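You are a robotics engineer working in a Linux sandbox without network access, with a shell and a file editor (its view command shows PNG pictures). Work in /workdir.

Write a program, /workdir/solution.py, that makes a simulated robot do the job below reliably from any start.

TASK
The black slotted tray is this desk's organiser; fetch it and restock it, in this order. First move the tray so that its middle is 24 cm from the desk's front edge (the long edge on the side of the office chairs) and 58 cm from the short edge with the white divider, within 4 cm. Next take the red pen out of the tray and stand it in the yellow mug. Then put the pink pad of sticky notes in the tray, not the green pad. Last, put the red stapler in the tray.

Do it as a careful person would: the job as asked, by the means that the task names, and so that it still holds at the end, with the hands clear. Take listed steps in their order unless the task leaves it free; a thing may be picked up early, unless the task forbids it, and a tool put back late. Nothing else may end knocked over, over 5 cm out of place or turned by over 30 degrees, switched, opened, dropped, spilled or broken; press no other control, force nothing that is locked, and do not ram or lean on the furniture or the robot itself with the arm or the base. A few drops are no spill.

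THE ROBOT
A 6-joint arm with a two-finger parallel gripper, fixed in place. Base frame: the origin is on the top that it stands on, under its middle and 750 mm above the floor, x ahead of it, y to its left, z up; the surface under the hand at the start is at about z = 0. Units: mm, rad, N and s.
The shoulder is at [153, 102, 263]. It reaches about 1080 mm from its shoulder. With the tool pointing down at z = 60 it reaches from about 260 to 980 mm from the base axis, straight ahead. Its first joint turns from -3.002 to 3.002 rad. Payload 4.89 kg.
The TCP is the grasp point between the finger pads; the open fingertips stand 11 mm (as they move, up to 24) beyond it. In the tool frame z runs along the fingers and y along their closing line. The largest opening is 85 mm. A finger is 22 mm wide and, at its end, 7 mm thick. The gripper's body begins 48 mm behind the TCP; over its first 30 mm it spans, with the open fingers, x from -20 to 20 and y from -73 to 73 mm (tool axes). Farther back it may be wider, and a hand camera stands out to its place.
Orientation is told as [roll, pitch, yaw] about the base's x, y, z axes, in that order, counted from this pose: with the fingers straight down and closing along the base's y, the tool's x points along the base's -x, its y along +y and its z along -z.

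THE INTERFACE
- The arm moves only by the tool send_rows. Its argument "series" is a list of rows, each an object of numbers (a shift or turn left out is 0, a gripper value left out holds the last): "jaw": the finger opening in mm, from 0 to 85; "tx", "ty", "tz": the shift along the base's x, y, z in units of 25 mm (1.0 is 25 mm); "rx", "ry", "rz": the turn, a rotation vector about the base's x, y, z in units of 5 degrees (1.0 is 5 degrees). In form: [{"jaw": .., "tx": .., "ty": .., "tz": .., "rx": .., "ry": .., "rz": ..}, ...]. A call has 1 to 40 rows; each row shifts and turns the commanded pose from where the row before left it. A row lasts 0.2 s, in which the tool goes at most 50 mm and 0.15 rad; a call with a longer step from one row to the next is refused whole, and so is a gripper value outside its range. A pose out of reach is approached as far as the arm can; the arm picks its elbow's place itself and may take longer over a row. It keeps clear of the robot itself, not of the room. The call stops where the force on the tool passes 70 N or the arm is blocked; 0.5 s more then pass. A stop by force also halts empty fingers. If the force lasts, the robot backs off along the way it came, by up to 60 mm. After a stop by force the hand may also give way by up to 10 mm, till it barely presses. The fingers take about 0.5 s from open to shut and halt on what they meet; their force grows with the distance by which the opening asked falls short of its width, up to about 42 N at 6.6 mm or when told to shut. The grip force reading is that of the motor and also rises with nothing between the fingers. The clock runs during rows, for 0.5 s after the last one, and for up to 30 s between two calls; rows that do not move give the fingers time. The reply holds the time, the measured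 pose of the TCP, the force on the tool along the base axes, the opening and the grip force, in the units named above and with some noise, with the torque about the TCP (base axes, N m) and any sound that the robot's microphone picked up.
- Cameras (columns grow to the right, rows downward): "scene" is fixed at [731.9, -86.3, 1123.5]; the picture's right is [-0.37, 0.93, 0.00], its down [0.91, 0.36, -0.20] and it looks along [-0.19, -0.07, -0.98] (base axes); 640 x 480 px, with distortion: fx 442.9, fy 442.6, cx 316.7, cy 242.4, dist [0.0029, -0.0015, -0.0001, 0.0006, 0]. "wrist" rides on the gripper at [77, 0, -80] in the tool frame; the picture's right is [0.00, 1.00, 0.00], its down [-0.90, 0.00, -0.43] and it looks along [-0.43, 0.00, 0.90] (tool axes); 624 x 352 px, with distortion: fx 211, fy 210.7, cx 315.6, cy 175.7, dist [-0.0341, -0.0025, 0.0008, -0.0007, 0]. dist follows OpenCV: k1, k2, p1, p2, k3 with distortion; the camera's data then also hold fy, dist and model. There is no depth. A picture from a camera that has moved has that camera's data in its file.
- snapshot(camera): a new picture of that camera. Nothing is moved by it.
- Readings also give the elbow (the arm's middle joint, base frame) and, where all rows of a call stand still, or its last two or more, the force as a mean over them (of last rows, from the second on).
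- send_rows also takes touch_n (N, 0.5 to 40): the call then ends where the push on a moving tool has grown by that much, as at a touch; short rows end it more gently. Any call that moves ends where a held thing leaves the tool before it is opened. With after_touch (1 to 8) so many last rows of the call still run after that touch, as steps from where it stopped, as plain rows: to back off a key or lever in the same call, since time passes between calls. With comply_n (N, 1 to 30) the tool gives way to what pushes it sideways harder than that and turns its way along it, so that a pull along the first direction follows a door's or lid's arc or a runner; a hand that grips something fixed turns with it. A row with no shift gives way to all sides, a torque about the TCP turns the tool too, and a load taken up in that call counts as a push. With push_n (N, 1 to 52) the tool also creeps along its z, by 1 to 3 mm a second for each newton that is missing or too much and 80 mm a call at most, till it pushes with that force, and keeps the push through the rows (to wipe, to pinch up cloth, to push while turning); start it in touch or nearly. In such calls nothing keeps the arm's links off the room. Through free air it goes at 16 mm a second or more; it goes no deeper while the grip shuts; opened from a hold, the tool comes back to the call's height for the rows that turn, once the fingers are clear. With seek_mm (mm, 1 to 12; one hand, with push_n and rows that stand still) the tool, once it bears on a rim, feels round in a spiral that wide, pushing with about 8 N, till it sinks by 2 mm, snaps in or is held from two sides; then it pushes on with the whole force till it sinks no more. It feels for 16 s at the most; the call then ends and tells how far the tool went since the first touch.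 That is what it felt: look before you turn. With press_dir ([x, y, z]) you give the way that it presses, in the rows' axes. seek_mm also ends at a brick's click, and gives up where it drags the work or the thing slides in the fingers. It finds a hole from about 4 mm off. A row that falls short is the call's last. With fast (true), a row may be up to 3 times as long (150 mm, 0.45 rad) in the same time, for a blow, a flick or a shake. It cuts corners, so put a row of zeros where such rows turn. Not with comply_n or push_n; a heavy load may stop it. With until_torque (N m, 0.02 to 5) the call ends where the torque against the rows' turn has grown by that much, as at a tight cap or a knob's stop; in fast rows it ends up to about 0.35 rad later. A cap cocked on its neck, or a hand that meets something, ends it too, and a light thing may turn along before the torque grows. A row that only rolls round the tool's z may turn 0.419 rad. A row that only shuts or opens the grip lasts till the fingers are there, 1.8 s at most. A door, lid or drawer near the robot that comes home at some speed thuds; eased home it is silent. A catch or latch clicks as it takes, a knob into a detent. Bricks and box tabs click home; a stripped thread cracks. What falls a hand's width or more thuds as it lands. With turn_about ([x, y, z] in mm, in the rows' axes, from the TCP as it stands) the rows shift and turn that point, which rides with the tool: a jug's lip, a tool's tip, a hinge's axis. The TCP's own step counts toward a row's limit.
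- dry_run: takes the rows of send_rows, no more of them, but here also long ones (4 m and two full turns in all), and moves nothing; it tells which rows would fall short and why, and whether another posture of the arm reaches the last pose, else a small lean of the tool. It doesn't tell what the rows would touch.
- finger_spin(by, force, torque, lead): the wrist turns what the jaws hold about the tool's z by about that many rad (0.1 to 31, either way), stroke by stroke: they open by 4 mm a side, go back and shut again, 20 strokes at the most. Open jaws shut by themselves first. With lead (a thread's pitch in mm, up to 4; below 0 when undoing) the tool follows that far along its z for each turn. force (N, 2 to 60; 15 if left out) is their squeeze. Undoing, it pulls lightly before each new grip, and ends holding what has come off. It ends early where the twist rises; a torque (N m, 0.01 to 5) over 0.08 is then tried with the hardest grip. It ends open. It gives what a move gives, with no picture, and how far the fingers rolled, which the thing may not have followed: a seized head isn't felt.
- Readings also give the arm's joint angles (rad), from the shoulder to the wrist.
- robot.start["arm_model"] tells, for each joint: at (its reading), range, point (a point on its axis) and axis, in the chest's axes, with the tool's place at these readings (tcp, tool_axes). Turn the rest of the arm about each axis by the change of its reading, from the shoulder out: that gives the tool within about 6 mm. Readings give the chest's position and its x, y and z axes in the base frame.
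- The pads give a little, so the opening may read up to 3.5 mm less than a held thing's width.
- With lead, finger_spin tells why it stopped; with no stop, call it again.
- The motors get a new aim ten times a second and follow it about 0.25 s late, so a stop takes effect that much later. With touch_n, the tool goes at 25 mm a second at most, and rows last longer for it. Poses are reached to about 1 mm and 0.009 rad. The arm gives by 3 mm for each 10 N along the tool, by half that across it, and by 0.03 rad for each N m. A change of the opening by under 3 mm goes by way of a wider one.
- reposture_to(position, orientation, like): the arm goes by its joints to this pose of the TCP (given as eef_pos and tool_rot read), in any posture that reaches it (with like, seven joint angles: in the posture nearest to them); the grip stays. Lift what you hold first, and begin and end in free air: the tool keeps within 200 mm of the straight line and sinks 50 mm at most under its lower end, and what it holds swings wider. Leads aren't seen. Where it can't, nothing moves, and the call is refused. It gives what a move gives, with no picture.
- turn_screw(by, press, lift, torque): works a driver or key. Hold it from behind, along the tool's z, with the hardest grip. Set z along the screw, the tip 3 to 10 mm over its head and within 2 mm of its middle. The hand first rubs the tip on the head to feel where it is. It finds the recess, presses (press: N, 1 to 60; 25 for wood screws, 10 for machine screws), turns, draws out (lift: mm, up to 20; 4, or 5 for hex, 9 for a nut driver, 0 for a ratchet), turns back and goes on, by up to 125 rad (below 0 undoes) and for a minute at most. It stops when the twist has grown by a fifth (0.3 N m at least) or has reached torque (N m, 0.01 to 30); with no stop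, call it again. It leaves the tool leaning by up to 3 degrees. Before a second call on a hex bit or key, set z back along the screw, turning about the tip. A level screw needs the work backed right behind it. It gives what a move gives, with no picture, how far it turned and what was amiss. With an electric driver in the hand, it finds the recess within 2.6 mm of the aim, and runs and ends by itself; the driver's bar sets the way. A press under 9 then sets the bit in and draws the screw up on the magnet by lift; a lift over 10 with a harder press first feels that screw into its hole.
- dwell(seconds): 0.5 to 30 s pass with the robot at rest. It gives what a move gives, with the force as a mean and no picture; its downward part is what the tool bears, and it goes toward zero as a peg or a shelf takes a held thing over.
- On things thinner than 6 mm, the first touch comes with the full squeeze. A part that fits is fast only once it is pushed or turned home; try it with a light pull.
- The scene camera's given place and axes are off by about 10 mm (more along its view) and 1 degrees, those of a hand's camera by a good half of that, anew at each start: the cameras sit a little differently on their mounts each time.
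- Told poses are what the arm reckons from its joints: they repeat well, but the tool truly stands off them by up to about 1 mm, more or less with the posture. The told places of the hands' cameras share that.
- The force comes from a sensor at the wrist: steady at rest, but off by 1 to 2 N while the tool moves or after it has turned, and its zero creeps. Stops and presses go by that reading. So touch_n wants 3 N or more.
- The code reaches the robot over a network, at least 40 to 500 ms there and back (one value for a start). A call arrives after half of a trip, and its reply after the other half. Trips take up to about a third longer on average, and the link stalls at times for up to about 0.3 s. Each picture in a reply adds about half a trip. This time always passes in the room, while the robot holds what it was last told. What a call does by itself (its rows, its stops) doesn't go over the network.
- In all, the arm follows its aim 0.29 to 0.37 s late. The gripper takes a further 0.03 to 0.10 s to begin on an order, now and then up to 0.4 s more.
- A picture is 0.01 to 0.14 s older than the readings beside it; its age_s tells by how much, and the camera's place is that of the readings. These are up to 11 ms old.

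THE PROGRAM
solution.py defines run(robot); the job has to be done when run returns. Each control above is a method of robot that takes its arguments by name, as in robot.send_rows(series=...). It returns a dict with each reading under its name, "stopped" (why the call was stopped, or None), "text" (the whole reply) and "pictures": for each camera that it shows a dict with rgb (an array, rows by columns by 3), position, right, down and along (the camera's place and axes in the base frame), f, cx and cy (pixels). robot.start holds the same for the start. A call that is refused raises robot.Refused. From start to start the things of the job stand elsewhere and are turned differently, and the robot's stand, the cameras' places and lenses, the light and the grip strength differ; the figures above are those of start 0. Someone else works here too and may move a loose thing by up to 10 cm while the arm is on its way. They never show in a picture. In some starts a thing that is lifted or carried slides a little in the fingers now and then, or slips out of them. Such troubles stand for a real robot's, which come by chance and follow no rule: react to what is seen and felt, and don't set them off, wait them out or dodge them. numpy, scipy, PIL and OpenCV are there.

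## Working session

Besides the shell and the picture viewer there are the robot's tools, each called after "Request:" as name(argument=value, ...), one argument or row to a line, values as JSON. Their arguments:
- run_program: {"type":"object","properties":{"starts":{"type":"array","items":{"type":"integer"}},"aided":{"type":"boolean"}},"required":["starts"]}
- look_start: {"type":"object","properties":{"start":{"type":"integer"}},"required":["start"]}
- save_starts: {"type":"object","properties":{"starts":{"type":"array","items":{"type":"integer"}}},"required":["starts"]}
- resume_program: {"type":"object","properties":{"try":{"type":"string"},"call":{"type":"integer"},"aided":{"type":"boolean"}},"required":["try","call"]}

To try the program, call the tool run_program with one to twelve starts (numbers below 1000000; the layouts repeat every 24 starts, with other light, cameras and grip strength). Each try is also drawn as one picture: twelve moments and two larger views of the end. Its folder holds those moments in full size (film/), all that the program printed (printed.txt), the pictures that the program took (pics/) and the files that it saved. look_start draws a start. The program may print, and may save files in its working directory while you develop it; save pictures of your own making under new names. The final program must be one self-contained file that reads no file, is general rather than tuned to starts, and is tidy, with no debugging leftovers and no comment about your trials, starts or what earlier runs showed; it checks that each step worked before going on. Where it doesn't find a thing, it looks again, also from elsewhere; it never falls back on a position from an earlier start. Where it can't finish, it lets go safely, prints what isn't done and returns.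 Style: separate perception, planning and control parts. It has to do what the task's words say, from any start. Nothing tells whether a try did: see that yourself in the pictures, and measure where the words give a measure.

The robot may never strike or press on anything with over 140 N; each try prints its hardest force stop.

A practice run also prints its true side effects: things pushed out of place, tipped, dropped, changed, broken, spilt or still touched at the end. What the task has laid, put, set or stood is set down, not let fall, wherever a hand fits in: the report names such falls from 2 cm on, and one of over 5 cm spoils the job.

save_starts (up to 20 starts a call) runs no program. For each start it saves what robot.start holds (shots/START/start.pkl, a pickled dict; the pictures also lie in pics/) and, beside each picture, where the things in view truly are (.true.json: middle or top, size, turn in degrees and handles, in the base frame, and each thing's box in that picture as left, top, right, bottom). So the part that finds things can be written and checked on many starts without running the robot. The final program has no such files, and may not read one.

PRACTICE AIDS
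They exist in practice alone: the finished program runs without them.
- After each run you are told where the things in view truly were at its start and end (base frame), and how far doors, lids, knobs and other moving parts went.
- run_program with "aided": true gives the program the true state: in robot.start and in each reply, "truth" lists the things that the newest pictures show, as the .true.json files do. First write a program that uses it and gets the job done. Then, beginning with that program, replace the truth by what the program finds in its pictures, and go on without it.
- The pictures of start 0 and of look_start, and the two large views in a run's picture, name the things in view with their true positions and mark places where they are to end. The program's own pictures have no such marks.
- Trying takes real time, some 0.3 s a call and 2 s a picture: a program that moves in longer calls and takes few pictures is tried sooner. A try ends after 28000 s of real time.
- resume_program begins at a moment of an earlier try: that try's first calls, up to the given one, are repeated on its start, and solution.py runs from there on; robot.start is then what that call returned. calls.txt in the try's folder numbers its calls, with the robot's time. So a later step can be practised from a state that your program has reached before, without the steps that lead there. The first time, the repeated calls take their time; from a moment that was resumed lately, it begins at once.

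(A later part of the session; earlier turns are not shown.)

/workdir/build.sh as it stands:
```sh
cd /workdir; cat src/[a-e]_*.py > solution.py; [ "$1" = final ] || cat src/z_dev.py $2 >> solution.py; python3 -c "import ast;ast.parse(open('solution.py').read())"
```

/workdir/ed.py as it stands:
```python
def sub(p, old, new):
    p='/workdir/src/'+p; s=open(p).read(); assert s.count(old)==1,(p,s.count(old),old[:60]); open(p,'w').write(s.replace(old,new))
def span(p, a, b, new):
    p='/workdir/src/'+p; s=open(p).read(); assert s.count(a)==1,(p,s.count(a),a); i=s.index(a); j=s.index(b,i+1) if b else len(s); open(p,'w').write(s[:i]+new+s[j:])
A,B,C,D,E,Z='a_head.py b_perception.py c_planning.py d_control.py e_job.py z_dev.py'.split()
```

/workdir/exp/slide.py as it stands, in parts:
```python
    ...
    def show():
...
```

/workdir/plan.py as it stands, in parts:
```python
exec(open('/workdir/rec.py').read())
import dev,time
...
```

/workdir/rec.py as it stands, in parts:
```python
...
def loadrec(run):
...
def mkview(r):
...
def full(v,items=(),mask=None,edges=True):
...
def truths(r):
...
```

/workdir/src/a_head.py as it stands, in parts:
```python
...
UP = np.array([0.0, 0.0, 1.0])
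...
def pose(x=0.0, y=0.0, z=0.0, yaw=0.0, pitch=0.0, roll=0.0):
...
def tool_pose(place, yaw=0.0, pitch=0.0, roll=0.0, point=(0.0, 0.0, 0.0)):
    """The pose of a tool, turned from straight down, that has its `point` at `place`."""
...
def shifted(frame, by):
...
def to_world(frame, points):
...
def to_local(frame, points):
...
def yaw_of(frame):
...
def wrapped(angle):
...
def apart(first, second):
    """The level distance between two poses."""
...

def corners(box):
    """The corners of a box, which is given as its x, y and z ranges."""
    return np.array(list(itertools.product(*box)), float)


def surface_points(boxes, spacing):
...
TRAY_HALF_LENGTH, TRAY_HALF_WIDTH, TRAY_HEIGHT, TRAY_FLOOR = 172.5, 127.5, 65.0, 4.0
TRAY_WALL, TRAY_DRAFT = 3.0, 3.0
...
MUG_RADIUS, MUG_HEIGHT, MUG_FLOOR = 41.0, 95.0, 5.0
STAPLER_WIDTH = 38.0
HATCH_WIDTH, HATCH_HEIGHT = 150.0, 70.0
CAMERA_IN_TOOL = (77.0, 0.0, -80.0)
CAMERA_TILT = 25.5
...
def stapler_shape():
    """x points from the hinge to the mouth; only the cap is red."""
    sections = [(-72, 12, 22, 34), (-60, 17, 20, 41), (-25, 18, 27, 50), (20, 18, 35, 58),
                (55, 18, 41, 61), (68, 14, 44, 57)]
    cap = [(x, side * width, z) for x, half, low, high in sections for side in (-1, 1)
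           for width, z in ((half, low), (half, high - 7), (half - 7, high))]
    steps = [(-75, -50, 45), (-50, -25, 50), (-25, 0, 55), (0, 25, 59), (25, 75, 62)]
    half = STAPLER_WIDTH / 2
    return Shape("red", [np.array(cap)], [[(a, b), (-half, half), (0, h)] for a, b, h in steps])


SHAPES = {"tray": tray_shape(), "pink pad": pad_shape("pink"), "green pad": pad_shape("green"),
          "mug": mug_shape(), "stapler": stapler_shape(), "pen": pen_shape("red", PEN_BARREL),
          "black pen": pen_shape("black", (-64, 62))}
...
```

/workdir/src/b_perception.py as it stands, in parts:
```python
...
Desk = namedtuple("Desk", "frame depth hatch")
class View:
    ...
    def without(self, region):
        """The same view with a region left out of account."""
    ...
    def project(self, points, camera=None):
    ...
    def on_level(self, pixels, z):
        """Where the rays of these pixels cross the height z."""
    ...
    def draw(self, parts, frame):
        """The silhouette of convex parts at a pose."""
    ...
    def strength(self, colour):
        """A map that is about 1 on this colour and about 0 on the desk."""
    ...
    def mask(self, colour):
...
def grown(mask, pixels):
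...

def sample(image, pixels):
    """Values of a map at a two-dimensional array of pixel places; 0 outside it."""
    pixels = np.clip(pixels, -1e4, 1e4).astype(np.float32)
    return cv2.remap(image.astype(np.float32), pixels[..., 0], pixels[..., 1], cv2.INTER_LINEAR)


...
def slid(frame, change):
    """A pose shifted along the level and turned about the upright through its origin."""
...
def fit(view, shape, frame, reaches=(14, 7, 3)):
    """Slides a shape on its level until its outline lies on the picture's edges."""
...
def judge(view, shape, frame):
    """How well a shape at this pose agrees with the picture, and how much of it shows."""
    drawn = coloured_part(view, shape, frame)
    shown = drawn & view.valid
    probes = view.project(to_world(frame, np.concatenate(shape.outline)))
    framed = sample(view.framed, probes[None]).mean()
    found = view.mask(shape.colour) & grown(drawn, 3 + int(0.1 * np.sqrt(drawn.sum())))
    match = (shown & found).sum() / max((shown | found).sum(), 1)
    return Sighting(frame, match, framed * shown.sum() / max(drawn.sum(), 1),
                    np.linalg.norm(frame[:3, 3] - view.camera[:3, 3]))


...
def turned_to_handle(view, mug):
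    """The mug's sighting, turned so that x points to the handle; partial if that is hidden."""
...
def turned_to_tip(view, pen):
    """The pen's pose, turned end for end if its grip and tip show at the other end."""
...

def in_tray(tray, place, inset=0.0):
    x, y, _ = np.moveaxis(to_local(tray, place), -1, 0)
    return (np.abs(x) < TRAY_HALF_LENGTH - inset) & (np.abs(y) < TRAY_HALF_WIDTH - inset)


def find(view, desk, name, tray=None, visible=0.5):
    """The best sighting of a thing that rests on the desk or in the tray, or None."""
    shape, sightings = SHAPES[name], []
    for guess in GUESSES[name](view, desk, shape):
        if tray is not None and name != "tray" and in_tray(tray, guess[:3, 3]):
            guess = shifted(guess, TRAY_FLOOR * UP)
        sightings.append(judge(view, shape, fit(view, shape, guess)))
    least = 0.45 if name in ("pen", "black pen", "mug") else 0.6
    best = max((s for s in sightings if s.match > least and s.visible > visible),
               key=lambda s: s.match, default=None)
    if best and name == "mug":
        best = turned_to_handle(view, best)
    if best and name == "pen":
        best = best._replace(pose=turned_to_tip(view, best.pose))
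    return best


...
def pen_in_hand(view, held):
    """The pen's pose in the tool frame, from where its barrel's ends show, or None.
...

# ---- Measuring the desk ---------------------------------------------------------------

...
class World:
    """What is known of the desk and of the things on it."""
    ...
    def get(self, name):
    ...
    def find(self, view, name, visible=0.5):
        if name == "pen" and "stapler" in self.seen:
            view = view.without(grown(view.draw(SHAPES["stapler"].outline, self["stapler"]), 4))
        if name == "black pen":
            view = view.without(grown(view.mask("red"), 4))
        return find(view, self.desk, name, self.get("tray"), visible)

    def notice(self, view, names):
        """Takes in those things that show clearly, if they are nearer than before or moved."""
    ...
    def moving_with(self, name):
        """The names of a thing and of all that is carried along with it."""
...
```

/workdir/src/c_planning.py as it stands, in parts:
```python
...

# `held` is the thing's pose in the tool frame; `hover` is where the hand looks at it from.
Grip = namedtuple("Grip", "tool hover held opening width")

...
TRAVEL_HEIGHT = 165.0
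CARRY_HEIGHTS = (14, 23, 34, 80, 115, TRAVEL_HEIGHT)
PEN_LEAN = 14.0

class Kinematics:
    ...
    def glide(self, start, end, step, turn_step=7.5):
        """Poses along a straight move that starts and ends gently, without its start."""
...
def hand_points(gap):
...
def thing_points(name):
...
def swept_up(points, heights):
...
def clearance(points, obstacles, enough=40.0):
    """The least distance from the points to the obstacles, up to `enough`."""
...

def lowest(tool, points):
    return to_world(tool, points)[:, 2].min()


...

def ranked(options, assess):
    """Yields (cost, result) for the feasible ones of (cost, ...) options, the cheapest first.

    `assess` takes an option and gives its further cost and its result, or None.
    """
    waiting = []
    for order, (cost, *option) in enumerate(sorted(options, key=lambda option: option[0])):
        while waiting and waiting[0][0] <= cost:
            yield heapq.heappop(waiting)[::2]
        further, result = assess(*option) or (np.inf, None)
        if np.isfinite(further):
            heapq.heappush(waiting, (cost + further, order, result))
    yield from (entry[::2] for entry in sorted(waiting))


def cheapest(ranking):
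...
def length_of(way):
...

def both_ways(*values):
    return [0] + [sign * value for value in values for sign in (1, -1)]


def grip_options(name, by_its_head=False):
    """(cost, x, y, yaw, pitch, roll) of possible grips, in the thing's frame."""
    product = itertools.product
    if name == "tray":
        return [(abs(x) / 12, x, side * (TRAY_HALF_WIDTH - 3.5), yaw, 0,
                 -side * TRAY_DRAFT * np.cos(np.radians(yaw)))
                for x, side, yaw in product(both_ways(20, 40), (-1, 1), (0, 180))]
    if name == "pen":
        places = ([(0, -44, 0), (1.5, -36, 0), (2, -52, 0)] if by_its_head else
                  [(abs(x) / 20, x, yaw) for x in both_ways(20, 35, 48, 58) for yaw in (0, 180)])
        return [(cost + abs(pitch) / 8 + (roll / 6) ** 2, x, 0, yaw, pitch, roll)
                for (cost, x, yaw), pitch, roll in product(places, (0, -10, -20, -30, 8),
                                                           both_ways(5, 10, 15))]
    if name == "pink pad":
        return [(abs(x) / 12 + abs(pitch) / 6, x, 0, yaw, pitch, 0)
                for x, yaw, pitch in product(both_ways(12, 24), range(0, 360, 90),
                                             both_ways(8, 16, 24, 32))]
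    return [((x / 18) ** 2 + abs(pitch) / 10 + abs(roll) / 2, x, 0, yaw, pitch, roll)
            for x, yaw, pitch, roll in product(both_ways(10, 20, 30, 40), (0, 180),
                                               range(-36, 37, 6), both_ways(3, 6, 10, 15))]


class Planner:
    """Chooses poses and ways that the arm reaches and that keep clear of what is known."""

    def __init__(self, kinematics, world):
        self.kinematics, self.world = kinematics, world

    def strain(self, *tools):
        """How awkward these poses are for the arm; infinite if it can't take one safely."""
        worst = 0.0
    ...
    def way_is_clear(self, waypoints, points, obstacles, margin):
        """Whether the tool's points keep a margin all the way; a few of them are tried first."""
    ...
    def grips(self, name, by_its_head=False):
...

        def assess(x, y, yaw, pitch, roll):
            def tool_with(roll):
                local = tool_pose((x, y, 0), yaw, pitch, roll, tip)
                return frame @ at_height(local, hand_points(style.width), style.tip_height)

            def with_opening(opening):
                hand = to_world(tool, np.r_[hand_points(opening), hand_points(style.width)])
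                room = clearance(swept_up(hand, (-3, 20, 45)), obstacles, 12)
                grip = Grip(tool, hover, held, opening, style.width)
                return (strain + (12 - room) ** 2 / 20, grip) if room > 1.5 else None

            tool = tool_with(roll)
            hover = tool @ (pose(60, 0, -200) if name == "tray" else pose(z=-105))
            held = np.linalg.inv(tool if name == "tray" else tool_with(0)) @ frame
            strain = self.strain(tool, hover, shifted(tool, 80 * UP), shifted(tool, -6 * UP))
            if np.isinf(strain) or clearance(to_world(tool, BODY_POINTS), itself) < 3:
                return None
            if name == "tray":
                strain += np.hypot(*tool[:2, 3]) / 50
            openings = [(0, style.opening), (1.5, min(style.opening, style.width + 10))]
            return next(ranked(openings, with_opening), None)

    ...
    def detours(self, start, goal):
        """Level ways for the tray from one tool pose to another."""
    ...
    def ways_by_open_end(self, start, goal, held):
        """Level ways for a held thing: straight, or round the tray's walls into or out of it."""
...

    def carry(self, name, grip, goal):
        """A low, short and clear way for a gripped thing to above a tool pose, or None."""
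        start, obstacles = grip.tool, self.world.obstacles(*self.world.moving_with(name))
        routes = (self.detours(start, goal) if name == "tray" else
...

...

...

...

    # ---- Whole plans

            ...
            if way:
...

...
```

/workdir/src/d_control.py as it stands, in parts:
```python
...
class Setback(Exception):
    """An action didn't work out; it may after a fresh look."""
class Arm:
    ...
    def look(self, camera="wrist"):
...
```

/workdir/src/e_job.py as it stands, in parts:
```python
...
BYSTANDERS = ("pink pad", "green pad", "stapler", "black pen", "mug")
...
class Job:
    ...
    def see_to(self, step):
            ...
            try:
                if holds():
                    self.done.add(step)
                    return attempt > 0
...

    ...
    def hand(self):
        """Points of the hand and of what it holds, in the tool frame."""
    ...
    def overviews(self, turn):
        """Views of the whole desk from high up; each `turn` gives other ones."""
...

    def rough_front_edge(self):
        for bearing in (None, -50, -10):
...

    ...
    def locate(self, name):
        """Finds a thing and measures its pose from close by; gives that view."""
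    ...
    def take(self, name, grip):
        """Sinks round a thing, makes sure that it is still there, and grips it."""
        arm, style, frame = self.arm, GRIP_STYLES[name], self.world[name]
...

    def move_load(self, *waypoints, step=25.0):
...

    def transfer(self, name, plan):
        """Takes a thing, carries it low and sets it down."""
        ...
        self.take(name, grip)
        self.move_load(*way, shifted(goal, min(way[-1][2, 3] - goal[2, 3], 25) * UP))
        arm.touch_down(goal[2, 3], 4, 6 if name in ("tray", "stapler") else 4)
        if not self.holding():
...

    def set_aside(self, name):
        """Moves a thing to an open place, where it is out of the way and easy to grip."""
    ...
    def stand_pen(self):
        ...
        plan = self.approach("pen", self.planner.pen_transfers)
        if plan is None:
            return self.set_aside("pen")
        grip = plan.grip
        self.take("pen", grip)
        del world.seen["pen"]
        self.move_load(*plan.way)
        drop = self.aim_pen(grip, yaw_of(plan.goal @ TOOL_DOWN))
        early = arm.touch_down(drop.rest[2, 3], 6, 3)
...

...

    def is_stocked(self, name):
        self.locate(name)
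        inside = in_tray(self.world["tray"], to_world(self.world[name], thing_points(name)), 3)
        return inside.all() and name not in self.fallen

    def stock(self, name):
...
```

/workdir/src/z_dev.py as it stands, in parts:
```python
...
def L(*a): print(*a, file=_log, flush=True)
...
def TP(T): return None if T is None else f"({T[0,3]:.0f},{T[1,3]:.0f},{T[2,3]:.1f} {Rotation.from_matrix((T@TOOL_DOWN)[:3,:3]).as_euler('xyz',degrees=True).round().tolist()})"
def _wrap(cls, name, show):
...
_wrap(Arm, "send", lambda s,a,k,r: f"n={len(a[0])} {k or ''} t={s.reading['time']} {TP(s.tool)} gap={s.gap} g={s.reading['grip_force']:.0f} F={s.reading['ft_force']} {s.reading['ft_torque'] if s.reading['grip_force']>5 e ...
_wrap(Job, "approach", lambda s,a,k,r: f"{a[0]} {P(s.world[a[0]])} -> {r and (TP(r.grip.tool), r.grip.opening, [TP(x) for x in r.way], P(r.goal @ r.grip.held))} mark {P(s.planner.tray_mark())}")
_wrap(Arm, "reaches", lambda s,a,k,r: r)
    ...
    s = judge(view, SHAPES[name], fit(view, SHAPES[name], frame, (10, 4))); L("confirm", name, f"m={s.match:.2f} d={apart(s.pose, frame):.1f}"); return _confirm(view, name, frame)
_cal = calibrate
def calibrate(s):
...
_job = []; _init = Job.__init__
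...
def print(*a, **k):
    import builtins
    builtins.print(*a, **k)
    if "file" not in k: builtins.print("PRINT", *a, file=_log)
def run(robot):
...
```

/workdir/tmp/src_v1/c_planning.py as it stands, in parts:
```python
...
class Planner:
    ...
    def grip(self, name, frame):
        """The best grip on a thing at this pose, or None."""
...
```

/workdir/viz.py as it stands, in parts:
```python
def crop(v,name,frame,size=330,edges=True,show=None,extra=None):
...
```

```bash
cd /workdir && cat > tmp/e.py <<'EOF'
exec(open('/workdir/ed.py').read())
sub(A,"STAPLER_WIDTH = 38.0\n","STAPLER_WIDTH = 38.0\nSTAPLER_BASE = [(-73, 73), (-18, 18), (0, 10)]\n")
sub(B,'''def in_tray(tray''','''def base_evidence(view, stapler):
    """How well the stapler's black base shows where it should beside the cap."""
    cap = view.draw(SHAPES["stapler"].outline, stapler)
    base = view.draw([corners(STAPLER_BASE)], stapler) & ~cap & view.valid
    return (2.0 * view.mask("black")[base] - 1).sum() / max(cap.sum(), 1)


def in_tray(tray''')
sub(B,'''    best = max((s for s in sightings if s.match > least and s.visible > visible),
               key=lambda s: s.match, default=None)
''','''    best = max((s for s in sightings if s.match > least and s.visible > visible),
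               key=merit, default=None)
''')
sub(B,'''    shape, sightings = SHAPES[name], []
''','''    def merit(sighting):
        base_shows = name == "stapler" and sighting.pose[2, 3] == 0
        return sighting.match + (base_evidence(view, sighting.pose) if base_shows else 0)

    shape, sightings = SHAPES[name], []
''')
sub(B,'''        if name == "pen" and "stapler" in self.seen:
            view = view.without(grown(view.draw(SHAPES["stapler"].outline, self["stapler"]), 4))
''','''        if name in ("pen", "black pen") and "stapler" in self.seen:
            parts = map(corners, SHAPES["stapler"].boxes)
            view = view.without(grown(view.draw(parts, self["stapler"]), 4))
''')
sub(B,'''# ---- Measuring the desk ---''','''def sinkage(view, name, held):
    """How far a held thing's lowest point has sunk since it was gripped."""
    if name == "pen":
        now = pen_in_hand(view, held)
    else:
        slips = [pose(x, 0, z, pitch=pitch) @ held
                 for z in range(0, 40, 4) for x in both_ways(4) for pitch in both_ways(10)]
        now = max(slips, key=lambda slip: judge(view, SHAPES[name], view.tool @ slip).match)
    if now is None:
        return np.inf
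    points = np.concatenate([corners(box) for box in SHAPES[name].boxes])
    return lowest(view.tool @ held, points) - lowest(view.tool @ now, points)


# ---- Measuring the desk ---''')
span(C,"def lowest(tool","def ranked",'')
sub(C,'''def both_ways(*values):
    return [0] + [sign * value for value in values for sign in (1, -1)]


''','')
sub(A,'''def corners(box):''','''def lowest(frame, points):
    return to_world(frame, points)[:, 2].min()


def at_height(frame, points, z):
    """The pose shifted up or down so that the lowest of its points is at z."""
    return shifted(frame, (z - lowest(frame, points)) * UP)


def both_ways(*values):
    return [0] + [sign * value for value in values for sign in (1, -1)]


def corners(box):''')
sub(C,'''# `held` is the thing's pose in the tool frame; `hover` is where the hand looks at it from.
Grip = namedtuple("Grip", "tool hover held opening width")''','''# `hover` is where the hand looks at the thing from, `held` is the thing's pose in the tool
# frame, and `sag` is how much lower than that it may hang.
Grip = namedtuple("Grip", "tool hover held opening width sag")''')
sub(C,"CARRY_HEIGHTS = (14, 23, 34, 80, 115, TRAVEL_HEIGHT)\n","CARRY_HEIGHTS = (17, 33, 85, 120, TRAVEL_HEIGHT)\nSLIDE_ALLOWANCE = 10.0\nSTAPLER_GAPE = 22.0\n")
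span(C,"def grip_options(","class Planner:",'''def grip_options(name, by_its_head=False):
    """(cost, place, yaw, pitch, roll) of possible grips, in the thing's frame.

    A place with some height leaves the stapler's base free and takes it by its cap.
    """
    product = itertools.product
    if name == "tray":
        return [(abs(x) / 12, (x, side * (TRAY_HALF_WIDTH - 3.5), 0), yaw, 0,
                 -side * TRAY_DRAFT * np.cos(np.radians(yaw)))
                for x, side, yaw in product(both_ways(20, 40), (-1, 1), (0, 180))]
    if name == "pen":
        places = ([(0, -44, 0), (1.5, -36, 0), (2, -52, 0)] if by_its_head else
                  [(abs(x) / 20, x, yaw) for x in both_ways(20, 35, 48, 58) for yaw in (0, 180)])
        return [(cost + abs(pitch) / 8 + (roll / 6) ** 2, (x, 0, 0), yaw, pitch, roll)
                for (cost, x, yaw), pitch, roll in product(places, (0, -10, -20, -30, 8),
                                                           both_ways(5, 10, 15))]
    if name == "pink pad":
        return [(abs(x) / 12 + abs(pitch) / 6, to_world(pose(yaw=yaw), (x, 0, 0)), yaw, pitch, 0)
                for x, yaw, pitch in product(both_ways(12, 24), range(0, 360, 90),
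                                             range(-32, 33, 8))]
    return [((x / 18) ** 2 + z + abs(pitch) / 10 + abs(roll) / 2, (x, 0, z), yaw, pitch, roll)
            for x, z, yaw, pitch, roll in product(range(-40, 41, 10), (0, 16), (0, 180),
                                                  range(-36, 37, 6), both_ways(3, 6, 10, 15))]


''')
sub(C,'''        def assess(x, y, yaw, pitch, roll):
            def tool_with(roll):
                local = tool_pose((x, y, 0), yaw, pitch, roll, tip)
                return frame @ at_height(local, hand_points(style.width), style.tip_height)
''','''        def assess(place, yaw, pitch, roll):
            def tool_with(roll):
                local = tool_pose(place, yaw, pitch, roll, tip)
                return frame @ at_height(local, hand_points(style.width), style.tip_height + place[2])
''')
sub(C,"grip = Grip(tool, hover, held, opening, style.width)","sag = SLIDE_ALLOWANCE + (STAPLER_GAPE if place[2] else 0)\n                grip = Grip(tool, hover, held, opening, style.width, sag)")
span(C,"    def carry(self, name","    # ---- Whole plans",'''    def with_halts(self, way, load, obstacles):
        """The way with a halt every few centimetres wherever the load passes over something."""
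        halts = way[:1]
        for start, end in zip(way, way[1:]):
            poses = self.kinematics.glide(start, end, 40, 20)
            over = [clearance(to_world(at_height(tool, load, 0), load), obstacles, 6) < 6
                    for tool in poses]
            halts += [tool for tool, here, then in zip(poses, over, over[1:] + [True]) if here or then]
        return halts

    def carry(self, name, grip, goal):
        """A low, short and clear way for a gripped thing to above a tool pose, or None."""
        start, obstacles = grip.tool, self.world.obstacles(*self.world.moving_with(name))
        routes = (self.detours(start, goal) if name == "tray" else
                  self.ways_by_open_end(start, goal, grip.held))
        load = to_world(grip.held, thing_points(name))
        sagged = to_world(grip.held, swept_up(thing_points(name), (0, -grip.sag)))
        points = np.r_[hand_points(grip.width), sagged]

        @lru_cache(maxsize=None)
        def bounds(height, slack):
            """The obstacles, widened as far as the way's ends allow, and the margin to them."""
            ends = np.concatenate([to_world(at_height(p, load, height), points) for p in (start, goal)])
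            gaps = np.array([clearance(ends, [obstacle], 50) for obstacle in obstacles])
            margin = min(gaps.min() - 1, 8)
            return list(map(widened, obstacles, np.clip((gaps - margin - 2) * 0.7, 0, slack))), margin

        def assess(height, slack, route):
            wide, margin = bounds(height, slack)
            way = [at_height(p, load, height) for p in route]
            if margin < 3 or not self.way_is_clear(way, points, wide, margin):
                return None
            way = self.with_halts(way, load, obstacles)
            return 3 * len(way), way

        return cheapest(ranked([(height + cost + length_of(route) / 20, height, slack, route)
                                for height in CARRY_HEIGHTS for route in routes
                                for slack, cost in ((26, 0), (14, 6), (3, 24))
                                if height > grip.sag], assess))

''')
sub(E,'''    def transfer(self, name, plan):''','''    def carry(self, way):
        """Carries the load along a way, and looks at each halt whether it has slid.

        A load that has is lifted clear of what it is over, and given up at the next free place.
        """
        (name, grip), lift = self.load, 0.0
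        for halt in way:
            self.move_load(shifted(halt, lift * UP))
            sunk = sinkage(self.arm.look(), name, grip.held)
            if sunk > SLIDE_ALLOWANCE + 3 or lift:
                if self.planner.is_free_below(name, halt @ grip.held):
                    raise Setback(f"the {name} has slid in the fingers")
                lift = max(lift, min(sunk, 35) + STAPLER_GAPE)
                self.move_load(shifted(halt, lift * UP))

    def transfer(self, name, plan):''')
sub(E,'''        self.move_load(*way, shifted(goal, min(way[-1][2, 3] - goal[2, 3], 25) * UP))
''','''        self.carry(way)
        self.move_load(shifted(goal, min(way[-1][2, 3] - goal[2, 3], 35) * UP))
''')
sub(E,"self.move_load(*plan.way)","self.carry(plan.way)")
sub(C,'''    def with_halts(self, way, load, obstacles):''','''    def is_free_below(self, name, frame):
        """Whether a thing held at this pose could be set straight down."""
        footprint = to_world(at_height(frame, thing_points(name), 0), thing_points(name))
        return clearance(footprint, self.world.obstacles(*self.world.moving_with(name)), 6) >= 6

    def with_halts(self, name, grip, way):''')
sub(C,'''            over = [clearance(to_world(at_height(tool, load, 0), load), obstacles, 6) < 6
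                    for tool in poses]
''','''            over = [not self.is_free_below(name, tool @ grip.held) for tool in poses]
''')
sub(C,"self.with_halts(way, load, obstacles)","self.with_halts(name, grip, way)")
sub(Z,"_cal = calibrate",'''_sink = sinkage
def sinkage(view, name, held):
    r = _sink(view, name, held); t = [t for t in _rec[-1]["truth"] or [] if t["name"] == {"tray": "letter tray", "pink pad": "sticky notes"}.get(name, name) and "foot_top_z" in t and np.linalg.norm(t["centre"][:2] - (view.tool @ held)[:2, 3]) < 40]
    L("sinkage", name, round(r, 1), "true", t and round(lowest(view.tool @ held, thing_points(name)) - t[0]["foot_top_z"][0], 1)); return r
_cal = calibrate''')
sub(Z,"[TP(x) for x in r.way]","len(r.way), TP(r.way[-1])")
EOF
python3 tmp/e.py && sh build.sh && cat > tmp/t.py <<'E'
exec(open('/workdir/rec.py').read())
bad=0;n=0
for run in sorted(glob.glob('runs/01[25]_*')):
  R=loadrec(run[5:]); o=[]
  for i,r in enumerate(R):
    if i<11 or r['cam']!='wrist': continue
    T=truths(r)
    if r['by'][0].startswith('take:') and r['by'][0]!='take:pen':
        nm=r['by'][0][5:]; v=mkview(r)
        o.append(nm[:4]+str([int(sinkage(v,nm,np.linalg.inv(v.tool)@shifted(r['seen'][nm],d*UP))) for d in (0,8,16,30)]).replace(' ',''))
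    if 'stapler' in T and i<48:
        v=mkview(r); s=find(v,Desk(*r['desk'][:2],700),'stapler',T.get('tray'),.75)
        if s:
            n+=1
            if abs(wrapped(yaw_of(s.pose)-yaw_of(T['stapler'])))>10 or apart(s.pose,T['stapler'])>8: bad+=1; o.append(f"\n  BAD {i} {r['by'][1]} d{apart(s.pose,T['stapler']):.0f} y{wrapped(yaw_of(s.pose)-yaw_of(T['stapler'])):.0f} m{s.match:.2f} {s.distance:.0f} z{s.pose[2,3]}")
  print(run,*o)
print(bad,n)
E
python3 tmp/t.py; python3 pl_all.py 1 3 6 11 14 18 19
```

```text
runs/012_start11 tray[0,0,0,0] pink[0,7,15,32] stap[3,16,24,31]
runs/012_start13 
  BAD 13 plan_grip:tray d24 y-169 m0.86 551 z0.0 tray[0,0,0,29] 
  BAD 15 look_at:tray d22 y-164 m0.80 721 z0.0 
  BAD 23 look_at:pen d28 y171 m0.80 523 z0.0 
  BAD 26 look_at:pen d29 y171 m0.79 524 z0.0 
  BAD 29 look_at:pen d28 y171 m0.79 525 z0.0 
  BAD 32 look_at:pen d28 y171 m0.80 524 z0.0 
  BAD 35 look_at:pen d28 y171 m0.79 526 z0.0
runs/012_start18 tray[37,37,41,49] 
  BAD 15 look_at:tray d4 y-179 m0.74 779 z0.0
runs/012_start3 
  BAD 13 plan_grip:tray d11 y-167 m0.90 426 z0.0 tray[0,0,0,0] 
  BAD 27 plan_grip:pen d37 y178 m0.80 455 z0.0
runs/012_start5 tray[0,0,0,29] pink[0,7,15,31] stap[3,16,25,31] 
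  BAD 31 look_at:tray d2 y176 m0.95 444 z4.0
runs/012_start6 tray[57,65,65,65]
runs/015_start10 tray[29,0,0,0] pink[6,6,6,6] pink[0,7,15,31]
runs/015_start13 
  BAD 13 approach:tray d24 y-169 m0.88 552 z0.0 tray[0,0,0,0] 
  BAD 15 look_at:tray d22 y-164 m0.80 721 z0.0 pink[0,7,15,31] stap[15,23,10,28]
runs/015_start17 tray[53,61,65,65] 
  BAD 15 look_at:tray d17 y158 m0.81 729 z0.0 
  BAD 24 approach:pink pad d25 y148 m0.79 402 z0.0 pink[0,7,15,31] stap[3,8,26,46] 
  BAD 29 transfer:stapler d32 y179 m0.81 133 z0.0 
  BAD 31 look_at:tray d1 y175 m0.95 445 z4.0
runs/015_start18 tray[37,41,45,19] 
  BAD 15 look_at:tray d4 y-179 m0.73 780 z0.0 pink[6,6,6,6] pink[0,7,15,31] 
  BAD 37 approach:stapler d12 y-179 m0.76 247 z0.0 stap[18,2,12,28]
runs/015_start3 
  BAD 14 approach:tray d11 y-168 m0.91 426 z0.0 tray[0,0,0,29] 
  BAD 22 look_at:pen d32 y-169 m0.67 342 z0.0 
  BAD 31 look_at:pink pad d18 y-156 m0.72 429 z0.0 
  BAD 35 look_at:pink pad d25 y-163 m0.62 403 z0.0 pink[4,12,20,32] pink[3,11,19,31] stap[0,7,20,45] 
  BAD 45 look_at:stapler d3 y-176 m0.94 295 z0.0 
  BAD 46 look_at:tray d1 y-176 m0.94 453 z0.0 
  BAD 47 look_at:tray d1 y-171 m0.94 482 z0.0
runs/015_start6 tray[37,41,23,31] pink[0,7,15,31] pink[0,7,15,31] stap[12,16,24,31] 
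  BAD 39 look_at:tray d1 y-177 m0.96 439 z0.0 
  BAD 40 look_at:tray d2 y-170 m0.93 474 z0.0 
  BAD 43 look_at:tray d2 y-171 m0.92 470 z0.0 
  BAD 46 look_at:tray d2 y-171 m0.92 470 z0.0
30 98
1 tray near d10 t12 (3,17,342) 2s | pen [0,0,-33]) h-45 (9,33,711) 4s | pink [0,0,-95]) (12,85,525) 8s | stap [0,0,-27]) (5,33,336) 2s
3 tray near d20 t8 (3,17,305) 1s | pen [0,0,-37]) h-45 (9,33,684) 2s | pink [0,0,-153]) (7,85,237) 2s | stap [0,0,-106]) (5,33,347) 3s
6 tray FAR d10 t-36 (3,17,244) 4s | pen [0,0,-81]) h-45 (5,85,398) 2s | pink [0,0,-100]) (12,33,452) 4s | stap [0,0,36]) (13,33,508) 5s
11 tray near d10 t-20 (15,33,424) 13s | pen [0,0,-65]) h-45 (5,85,325) 4s | pink [0,0,-14]) (14,33,573) 13s | stap [0,0,-108]) (14,33,442) 8s
14 tray near d10 t12 (11,33,356) 2s | pen [0,0,-33]) h-45 (9,33,528) 5s | pink [0,0,-53]) (7,33,454) 4s | stap [0,0,-72]) (5,33,449) 3s
18 tray near d5 t12 (10,33,430) 14s | pen [0,0,-33]) h-45 (9,33,750) 4s | pink [0,0,-45]) (7,33,353) 2s | stap [0,-30,-57]) (9,33,625) 10s
19 tray near d10 t12 (2,17,249) 3s | pen [0,0,-33]) h-45 (9,33,675) 4s | pink [0,0,-82]) (7,85,246) 9s | stap [0,0,-81]) (5,33,439) 2s
```

```bash
cd /workdir && cat > tmp/t.py <<'E'
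exec(open('/workdir/rec.py').read())
ims=[]
def cr(v,f,size=230):
    return crop(v,'stapler',f,size,edges=False,extra=surface_points([STAPLER_BASE],6)[np.abs(surface_points([STAPLER_BASE],6)[:,1])>17])
for run,i in (('015_start13',13),('015_start17',24),('015_start3',14),('015_start3',22),('015_start3',31),('015_start18',37)):
    r=loadrec(run)[i]; v=mkview(r); T=truths(r); d=Desk(*r['desk']); s=find(v,d,'stapler',T.get('tray'),.75)
    ims.append(cr(v,T['stapler']))
    f=fit(v,SHAPES['stapler'],T['stapler']); j=judge(v,SHAPES['stapler'],f)
    print(run,i,'true',np.round(j[1:3],2),round(base_evidence(v,f),2),'found',np.round(s[1:3],2),round(base_evidence(v,s.pose),2))
top=np.hstack(ims); ims=[]
for run,nm in (('015_start17','tray'),('015_start13','stapler')):
    r=[r for r in loadrec(run) if r['by'][0]=='take:'+nm][0]; v=mkview(r)
    ims.append(full(v,[(nm,r['seen'][nm])],mask=None,edges=False)[:,7:-7])
cv2.imwrite('tmp/a.png',np.vstack([top,np.hstack(ims)]))
E
python3 tmp/t.py
```

```text
015_start13 13 true [0.9  0.69] 0.2 found [0.88 0.97] 0.2
015_start17 24 true [0.82 0.56] 0.17 found [0.79 0.89] 0.11
015_start3 14 true [0.93 0.71] 0.22 found [0.91 0.89] 0.1
015_start3 22 true [0.93 0.45] 0.13 found [0.67 0.76] -0.14
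015_start3 31 true [0.87 0.6 ] 0.23 found [0.72 0.77] 0.14
015_start18 37 true [0.93 1.  ] 0.2 found [0.76 1.  ] 0.45
```

View /workdir/tmp/a.png

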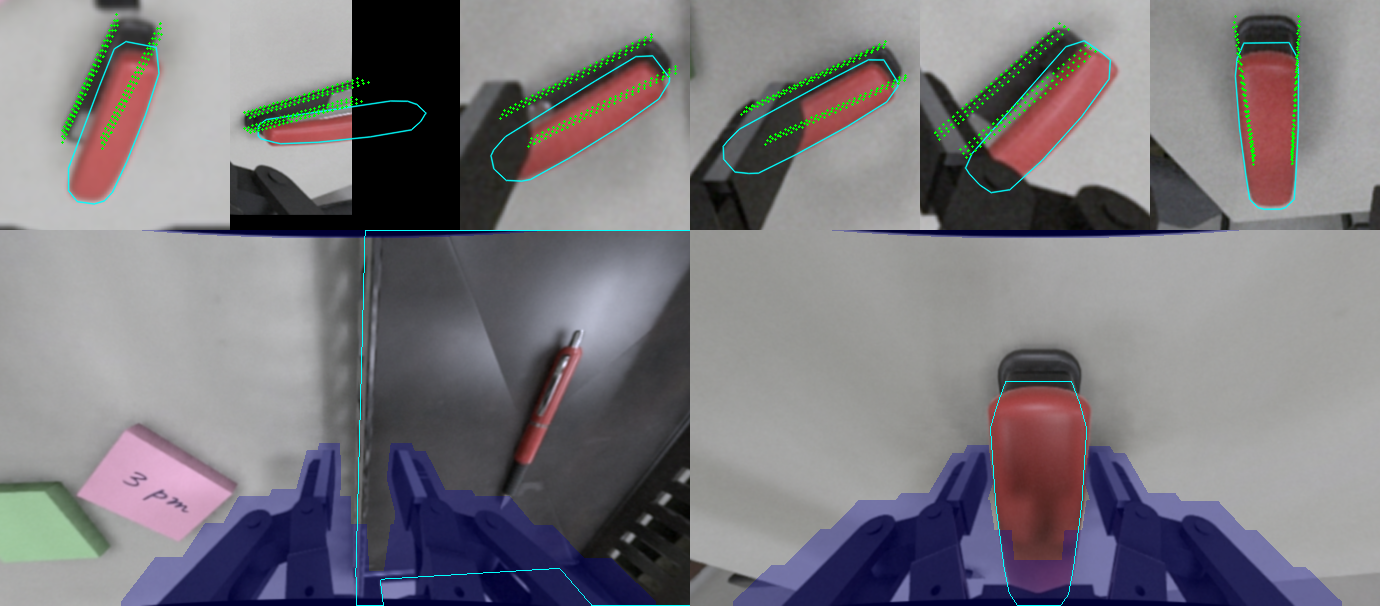

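```bash
cd /workdir && cat > tmp/t.py <<'E'
exec(open('/workdir/rec.py').read())
from scipy.optimize import minimize
D=[]
for run in sorted(glob.glob('runs/01[0125]_*')):
  for i,r in enumerate(loadrec(run[5:])):
    T=truths(r)
    if i<11 or i>47 or r['cam']!='wrist' or 'stapler' not in T or r['by'][0].startswith('transfer'): continue
    v=mkview(r); j=judge(v,SHAPES['stapler'],T['stapler'])
    if j.visible>.35 and j.match>.6 and j.distance<560:
        near=grown(v.draw([corners(b) for b in SHAPES['stapler'].boxes],T['stapler']),8); x,y,w,h=cv2.boundingRect(near.astype(np.uint8)); sl=np.s_[y:y+h,x:x+w]
        up=lambda a:cv2.resize(a[sl].astype(np.float32),None,fx=3,fy=3,interpolation=cv2.INTER_LINEAR)
        D.append((copy.copy(v),T['stapler'],np.array([x,y]),up(v.strength('red'))>.5,up(v.valid&near)>.9,up(v.light)<.42,j.distance))
        for a in('rgb','light','redness','yellowness'): setattr(D[-1][0],a,None)
print(len(D),sorted(int(d[-1]) for d in D)[::6])
def cap(p):
    s=p[:20].reshape(5,4); return np.array([(x, side*w, z) for x,half,low,high in s for side in(-1,1) for w,z in((half,low),(half,high-p[20]),(half-p[21],high))])
def dr(d,pts):
    c=np.zeros(d[3].shape,np.uint8); q=(d[0].project(to_world(d[1],pts))-d[2])*3+1
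    cv2.fillConvexPoly(c,cv2.convexHull(np.round(q*8).astype(np.int32)),1,shift=3); return c>0
def iou(a,b,m): return (a&b&m).sum()/max(((a|b)&m).sum(),1)
p0=np.array([-64,15,24,40, -55,17,22,45, 0,18,31,54, 55,18,41,61, 68,14,44,57, 7,7.])
f=lambda p:1-np.mean([iou(dr(d,c),d[3],d[4]) for c in [cap(p)] for d in D])+1e-5*((p-p0)**2).sum()
print(1-np.mean([iou(dr(d,SHAPES['stapler'].outline[0]),d[3],d[4]) for d in D]),f(p0))
def cd(f,p):
    b=f(p)
    for st in (3,2,1,1,1,1,1,.5):
        for k in range(len(p)):
            for s in(st,-st):
                while True:
                    q=p.copy(); q[k]+=s; v=f(q)
                    if v<b: p,b=q,v
                    else: break
    return p,b
p,b=cd(f,p0); print(p[:20].reshape(5,4),p[20:],b)
C=[dr(d,cap(p)) for d in D]
def base(q): return np.array([(x,s*w,z) for x,w in((q[0],q[2]-6),(q[0]+8,q[2]),(q[1]-8,q[2]),(q[1],q[2]-6)) for s in(-1,1) for z in(q[3],q[4])])
def tower(q): return corners([(q[5],q[6]),(-q[7],q[7]),(5,q[8])])
g=lambda q:1-np.mean([iou(dr(d,base(q))|dr(d,tower(q)),d[5],d[4]&~c&~d[3]) for d,c in zip(D,C) if d[1][2,3]<1 and d[5].mean()<.6])
print(cd(g,np.array([-73,73,18,0,10,-70,-40,14,25.])))
E
python3 tmp/t.py
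```

```text
159 [123, 131, 219, 226, 277, 282, 283, 285, 287, 290, 293, 295, 320, 334, 340, 370, 413, 423, 439, 444, 446, 469, 487, 511, 520, 546, 557]
0.1313280443044742 0.14312827097422298
[[-71.   12.   27.   42.5]
 [-63.5  17.5  29.   44.5]
 [ -1.5  14.   37.5  62. ]
 [ 49.   18.   48.5  61. ]
 [ 68.   13.   49.5  55.5]] [ 7.  11.5] 0.07102657631060987
(array([-74. ,  74.5,  18.5,   1.5,   3.5, -64.5, -45.5,  14.5,  33. ]), np.float64(0.2954409370597034))
```

```bash
cd /workdir && cat > tmp/e.py <<'EOF'
exec(open('/workdir/ed.py').read())
sub(A,"STAPLER_BASE = [(-73, 73), (-18, 18), (0, 10)]","STAPLER_BASE = [[(-73, 73), (-18, 18), (0, 5)], [(-65, -45), (-15, 15), (5, 33)]]")
span(A,"    sections = [(-72","    half = STAPLER_WIDTH",'''    sections = [(-71, 12, 27, 42.5), (-63.5, 17.5, 29, 44.5), (0, 15, 38, 61), (49, 18, 48.5, 61),
                (68, 13, 49, 56)]
    cap = [(x, side * width, z) for x, half, low, high in sections for side in (-1, 1)
           for width, z in ((half, low), (half, high - 7), (half - 11.5, high))]
    steps = [(-75, -50, 47), (-50, -25, 53), (-25, 0, 58), (0, 75, 62)]
''')
span(B,"def base_evidence(","def in_tray(",'''def match_with_base(view, stapler):
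    """How well the whole stapler, with its black base, agrees with the picture."""
    drawn = view.draw(SHAPES["stapler"].outline + list(map(corners, STAPLER_BASE)), stapler)
    return overlap(drawn & view.valid, (view.mask("black") | view.mask("red")) & around(drawn))


''')
sub(B,'''    found = view.mask(shape.colour) & grown(drawn, 3 + int(0.1 * np.sqrt(drawn.sum())))
    match = (shown & found).sum() / max((shown | found).sum(), 1)
''','''    match = overlap(shown, view.mask(shape.colour) & around(drawn))
''')
sub(B,'''def sample(image, pixels):''','''def around(mask):
    return grown(mask, 3 + int(0.1 * np.sqrt(mask.sum())))


def overlap(first, second):
    return (first & second).sum() / max((first | second).sum(), 1)


def sample(image, pixels):''')
sub(B,"(base_evidence(view, sighting.pose) if base_shows else 0)","(match_with_base(view, sighting.pose) if base_shows else 0)")
sub(B,'''    best = max((s for s in sightings if s.match > least and s.visible > visible),
               key=merit, default=None)
    if best and name == "mug":
        best = turned_to_handle(view, best)
    if best and name == "pen":
        best = best._replace(pose=turned_to_tip(view, best.pose))
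    return best
''','''    best = max((s for s in sightings if s.match > least and s.visible > 0.3), key=merit, default=None)
    if best is None or best.visible < visible:
        return None
    if name == "mug":
        return turned_to_handle(view, best)
    return best._replace(pose=turned_to_tip(view, best.pose)) if name == "pen" else best
''')
span(B,"def sinkage(view","# ---- Measuring the desk",'''class SlideGauge:
    """Tells by the hand camera how far a load has sunk in the fingers since it was gripped.

    `marks` are the (name, pose) pairs of the coloured things that move with the hand.
    """

    def __init__(self, view, marks, load_points):
        self.load_points = load_points
        self.patches = []
        for name, frame in marks:
            shape = SHAPES[name]
            coloured = view.mask(shape.colour) & grown(view.draw(shape.outline, frame), 15)
            rows, columns = 2 * np.argwhere((grown(coloured, 14) & view.valid)[::2, ::2]).T
            level = np.percentile(to_world(frame, shape.outline[0])[:, 2], 60)
            points = to_local(view.tool, view.on_level(np.c_[columns, rows], level))
            if coloured.sum() > 200:
                self.patches.append((shape.colour, points, coloured[rows, columns]))

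    def sunk(self, view):
        masks = [view.mask(colour) for colour, _, _ in self.patches]
        rated = []
        for z, pitch in itertools.product(range(0, 40, 3), both_ways(4, 8, 14, 22)):
            slipped = view.tool @ pose(0, 0, 15 + z, pitch=pitch) @ pose(z=-15)
            depth = lowest(view.tool, self.load_points) - lowest(slipped, self.load_points)
            score = -abs(depth) / 300
            for mask, (_, points, coloured) in zip(masks, self.patches):
                pixels = view.project(to_world(slipped, points))[None]
                shown = sample(view.valid, pixels)[0] > 0.99
                score += overlap(coloured & shown, (sample(mask, pixels)[0] > 0.5) & shown)
            rated.append((score, depth))
        score, depth = max(rated)
        return depth if score >= 0.3 * len(masks) - 0.01 else np.inf


''')
sub(E,'''        """Sinks round a thing, makes sure that it is still there, and grips it."""''','''        """Sinks round a thing, makes sure that it is still there, and grips it."""''')
sub(E,'''        (name, grip), lift = self.load, 0.0
        for halt in way:
            self.move_load(shifted(halt, lift * UP))
            sunk = sinkage(self.arm.look(), name, grip.held)
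''','''        (name, grip), lift = self.load, 0.0
        marks = [(mark, self.world[mark]) for mark in self.world.moving_with(name) if mark != "tray"]
        gauge = SlideGauge(self.arm.look(), marks, to_world(grip.held, thing_points(name)))
        for halt in way:
            self.move_load(shifted(halt, lift * UP))
            sunk = gauge.sunk(self.arm.look())
''')
sub(E,'''        del world.seen["pen"]
        self.carry(plan.way)
''','''        self.carry(plan.way)
        del world.seen["pen"]
''')
span(Z,"_sink = sinkage","_cal = calibrate",'''def _sunk(s, a, k, r):
    name, grip = _job[0].load; view = a[0]; held = grip.held
    t = [t for t in _rec[-1]["truth"] or [] if t["name"] == {"tray": "letter tray", "pink pad": "sticky notes"}.get(name, name) and "foot_top_z" in t and np.linalg.norm(t["centre"][:2] - (view.tool @ held)[:2, 3]) < 40]
    return f'{name} {r:.0f} true {t and round(lowest(view.tool @ held, thing_points(name)) - t[0]["foot_top_z"][0])}'
_wrap(SlideGauge, "sunk", _sunk)
''')
EOF
python3 tmp/e.py && sh build.sh && cat > tmp/t.py <<'E'
exec(open('/workdir/rec.py').read())
bad=0;n=0
for run in sorted(glob.glob('runs/01[25]_*')):
  R=loadrec(run[5:]); o=[]
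  for i,r in enumerate(R):
    if i<11 or r['cam']!='wrist': continue
    T=truths(r)
    if 'stapler' in T and i<48:
        v=mkview(r); s=find(v,Desk(*r['desk'][:2],700),'stapler',T.get('tray'),.75)
        if s:
            n+=1
            if abs(wrapped(yaw_of(s.pose)-yaw_of(T['stapler'])))>10 or apart(s.pose,T['stapler'])>8: bad+=1; print(run,f"BAD {i} {r['by'][1]} d{apart(s.pose,T['stapler']):.0f} y{wrapped(yaw_of(s.pose)-yaw_of(T['stapler'])):.0f} m{s.match:.2f} {s.distance:.0f} z{s.pose[2,3]}")
        elif r['by'][1].endswith('stapler') and r['by'][0]=='look_from': print(run,i,'missed')
print(bad,n)
E
python3 tmp/t.py
```

```text
runs/015_start18 BAD 38 transfer:stapler d13 y-9 m0.68 130 z0.0
1 81
```

```bash
cd /workdir && cat > tmp/e.py <<'EOF'
exec(open('/workdir/ed.py').read())
sub(E,'''            try:
                if holds():''','''            try:
                if attempt in (4, 8):
                    self.look_around(attempt // 4)
                if holds():''')
sub(E,'''    def rough_front_edge(self):''','''    def look_around(self, turn):
        """Replaces what is known of the things by what new overviews show."""
        fresh = World(self.world.desk)
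        fresh.seen = {name: seen for name, seen in self.world.seen.items() if name == "tray"}
        for view in self.overviews(turn):
            fresh.notice(view, BYSTANDERS)
        self.world.seen.update(fresh.seen)

    def rough_front_edge(self):''')
sub(E,'''        if plan is None:
            self.set_aside(name)
        else:
            self.transfer(name, plan)
''','''        if plan:
            self.transfer(name, plan)
        elif self.lies_in_tray(name):
            print(f"The {name} slipped into the tray, where the hand can't set it down anew.")
            self.fallen.discard(name)
        else:
            self.set_aside(name)
''')
sub(E,'''    def is_stocked(self, name):
        self.locate(name)
        inside = in_tray(self.world["tray"], to_world(self.world[name], thing_points(name)), 3)
        return inside.all() and name not in self.fallen
''','''    def lies_in_tray(self, name):
        return in_tray(self.world["tray"], to_world(self.world[name], thing_points(name)), 2).all()

    def is_stocked(self, name):
        self.locate(name)
        return self.lies_in_tray(name) and name not in self.fallen
''')
sub(Z,'''    builtins.print(*a, **k)
    if "file" not in k: builtins.print("PRINT", *a, file=_log)''','''    if "file" in k: return builtins.print(*a, **k)
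    builtins.print("PRINT", *a, file=_log); t = " ".join(map(str, a))
    builtins.print(t.replace("Trying to ", "").replace("a move ended early ", "").replace("; the commanded pose is now the measured one", "").replace(" the ", " "))''')
EOF
python3 tmp/e.py && sh build.sh
cat > ev <<'EOF'
#!/usr/bin/env python3
# ev RUNPREFIX : events in the aided logs
import sys,glob,re
for d in sorted(glob.glob(f'/workdir/runs/{sys.argv[1]}*'),key=lambda s:(s.split('_')[0],int(s.split('start')[1]))):
    o=[]; pos={}; load=None
    for l in open(d+'/log.txt'):
        m=re.match(r'sunk (\D+) (-?\w+) true (\S+)',l)
        if m:
            e=float(m[2]); t=float(m[3]) if m[3]!='[]' else 0
            x=f"sunk:{m[1][:4]}{e:.0f}/{t:.0f}"
            if (abs(e)>5 or abs(t)>5) and (not o or o[-1]!=x): o.append(x)
        if l.startswith('reaches False'): o.append('DRY')
        m=re.search(r't=([\d.]+) .* g=(\d+)',l)
        if m: t=m[1]; was=load; load=int(m[2])>8
        if ' T:' in l:
            for n,x,y,z,a in re.findall(r'(\w+)\[(-?\d+),(-?\d+),(-?\d+),(-?\d+)',l.split(' T:')[1]):
                p=(int(x),int(y))
                if n in pos and not(load or was) or n in pos and n in('mug','stickynotesG','penB'):
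                    dd=((p[0]-pos[n][0])**2+(p[1]-pos[n][1])**2)**.5
                    if dd>4 and (n in('mug','stickynotesG','penB') or pos[n][2]): o.append(f"MOVE:{n}{dd:.0f}@{t}")
                pos[n]=(*p,True)
        if load:
            for n in pos:
                if carried.get(n)==cur or cur=='tray' and n=='pen': pos[n]=(*pos[n][:2],False)
        m=re.match(r'approach (\D+) \(',l)
        if m: cur=m[1]; carried=dict(lettertray='tray',pen='pen',stickynotes='pink pad',stapler='stapler')
    print(d.split('/')[-1],*o)
EOF
chmod +x ev
```

```text
(no output)
```

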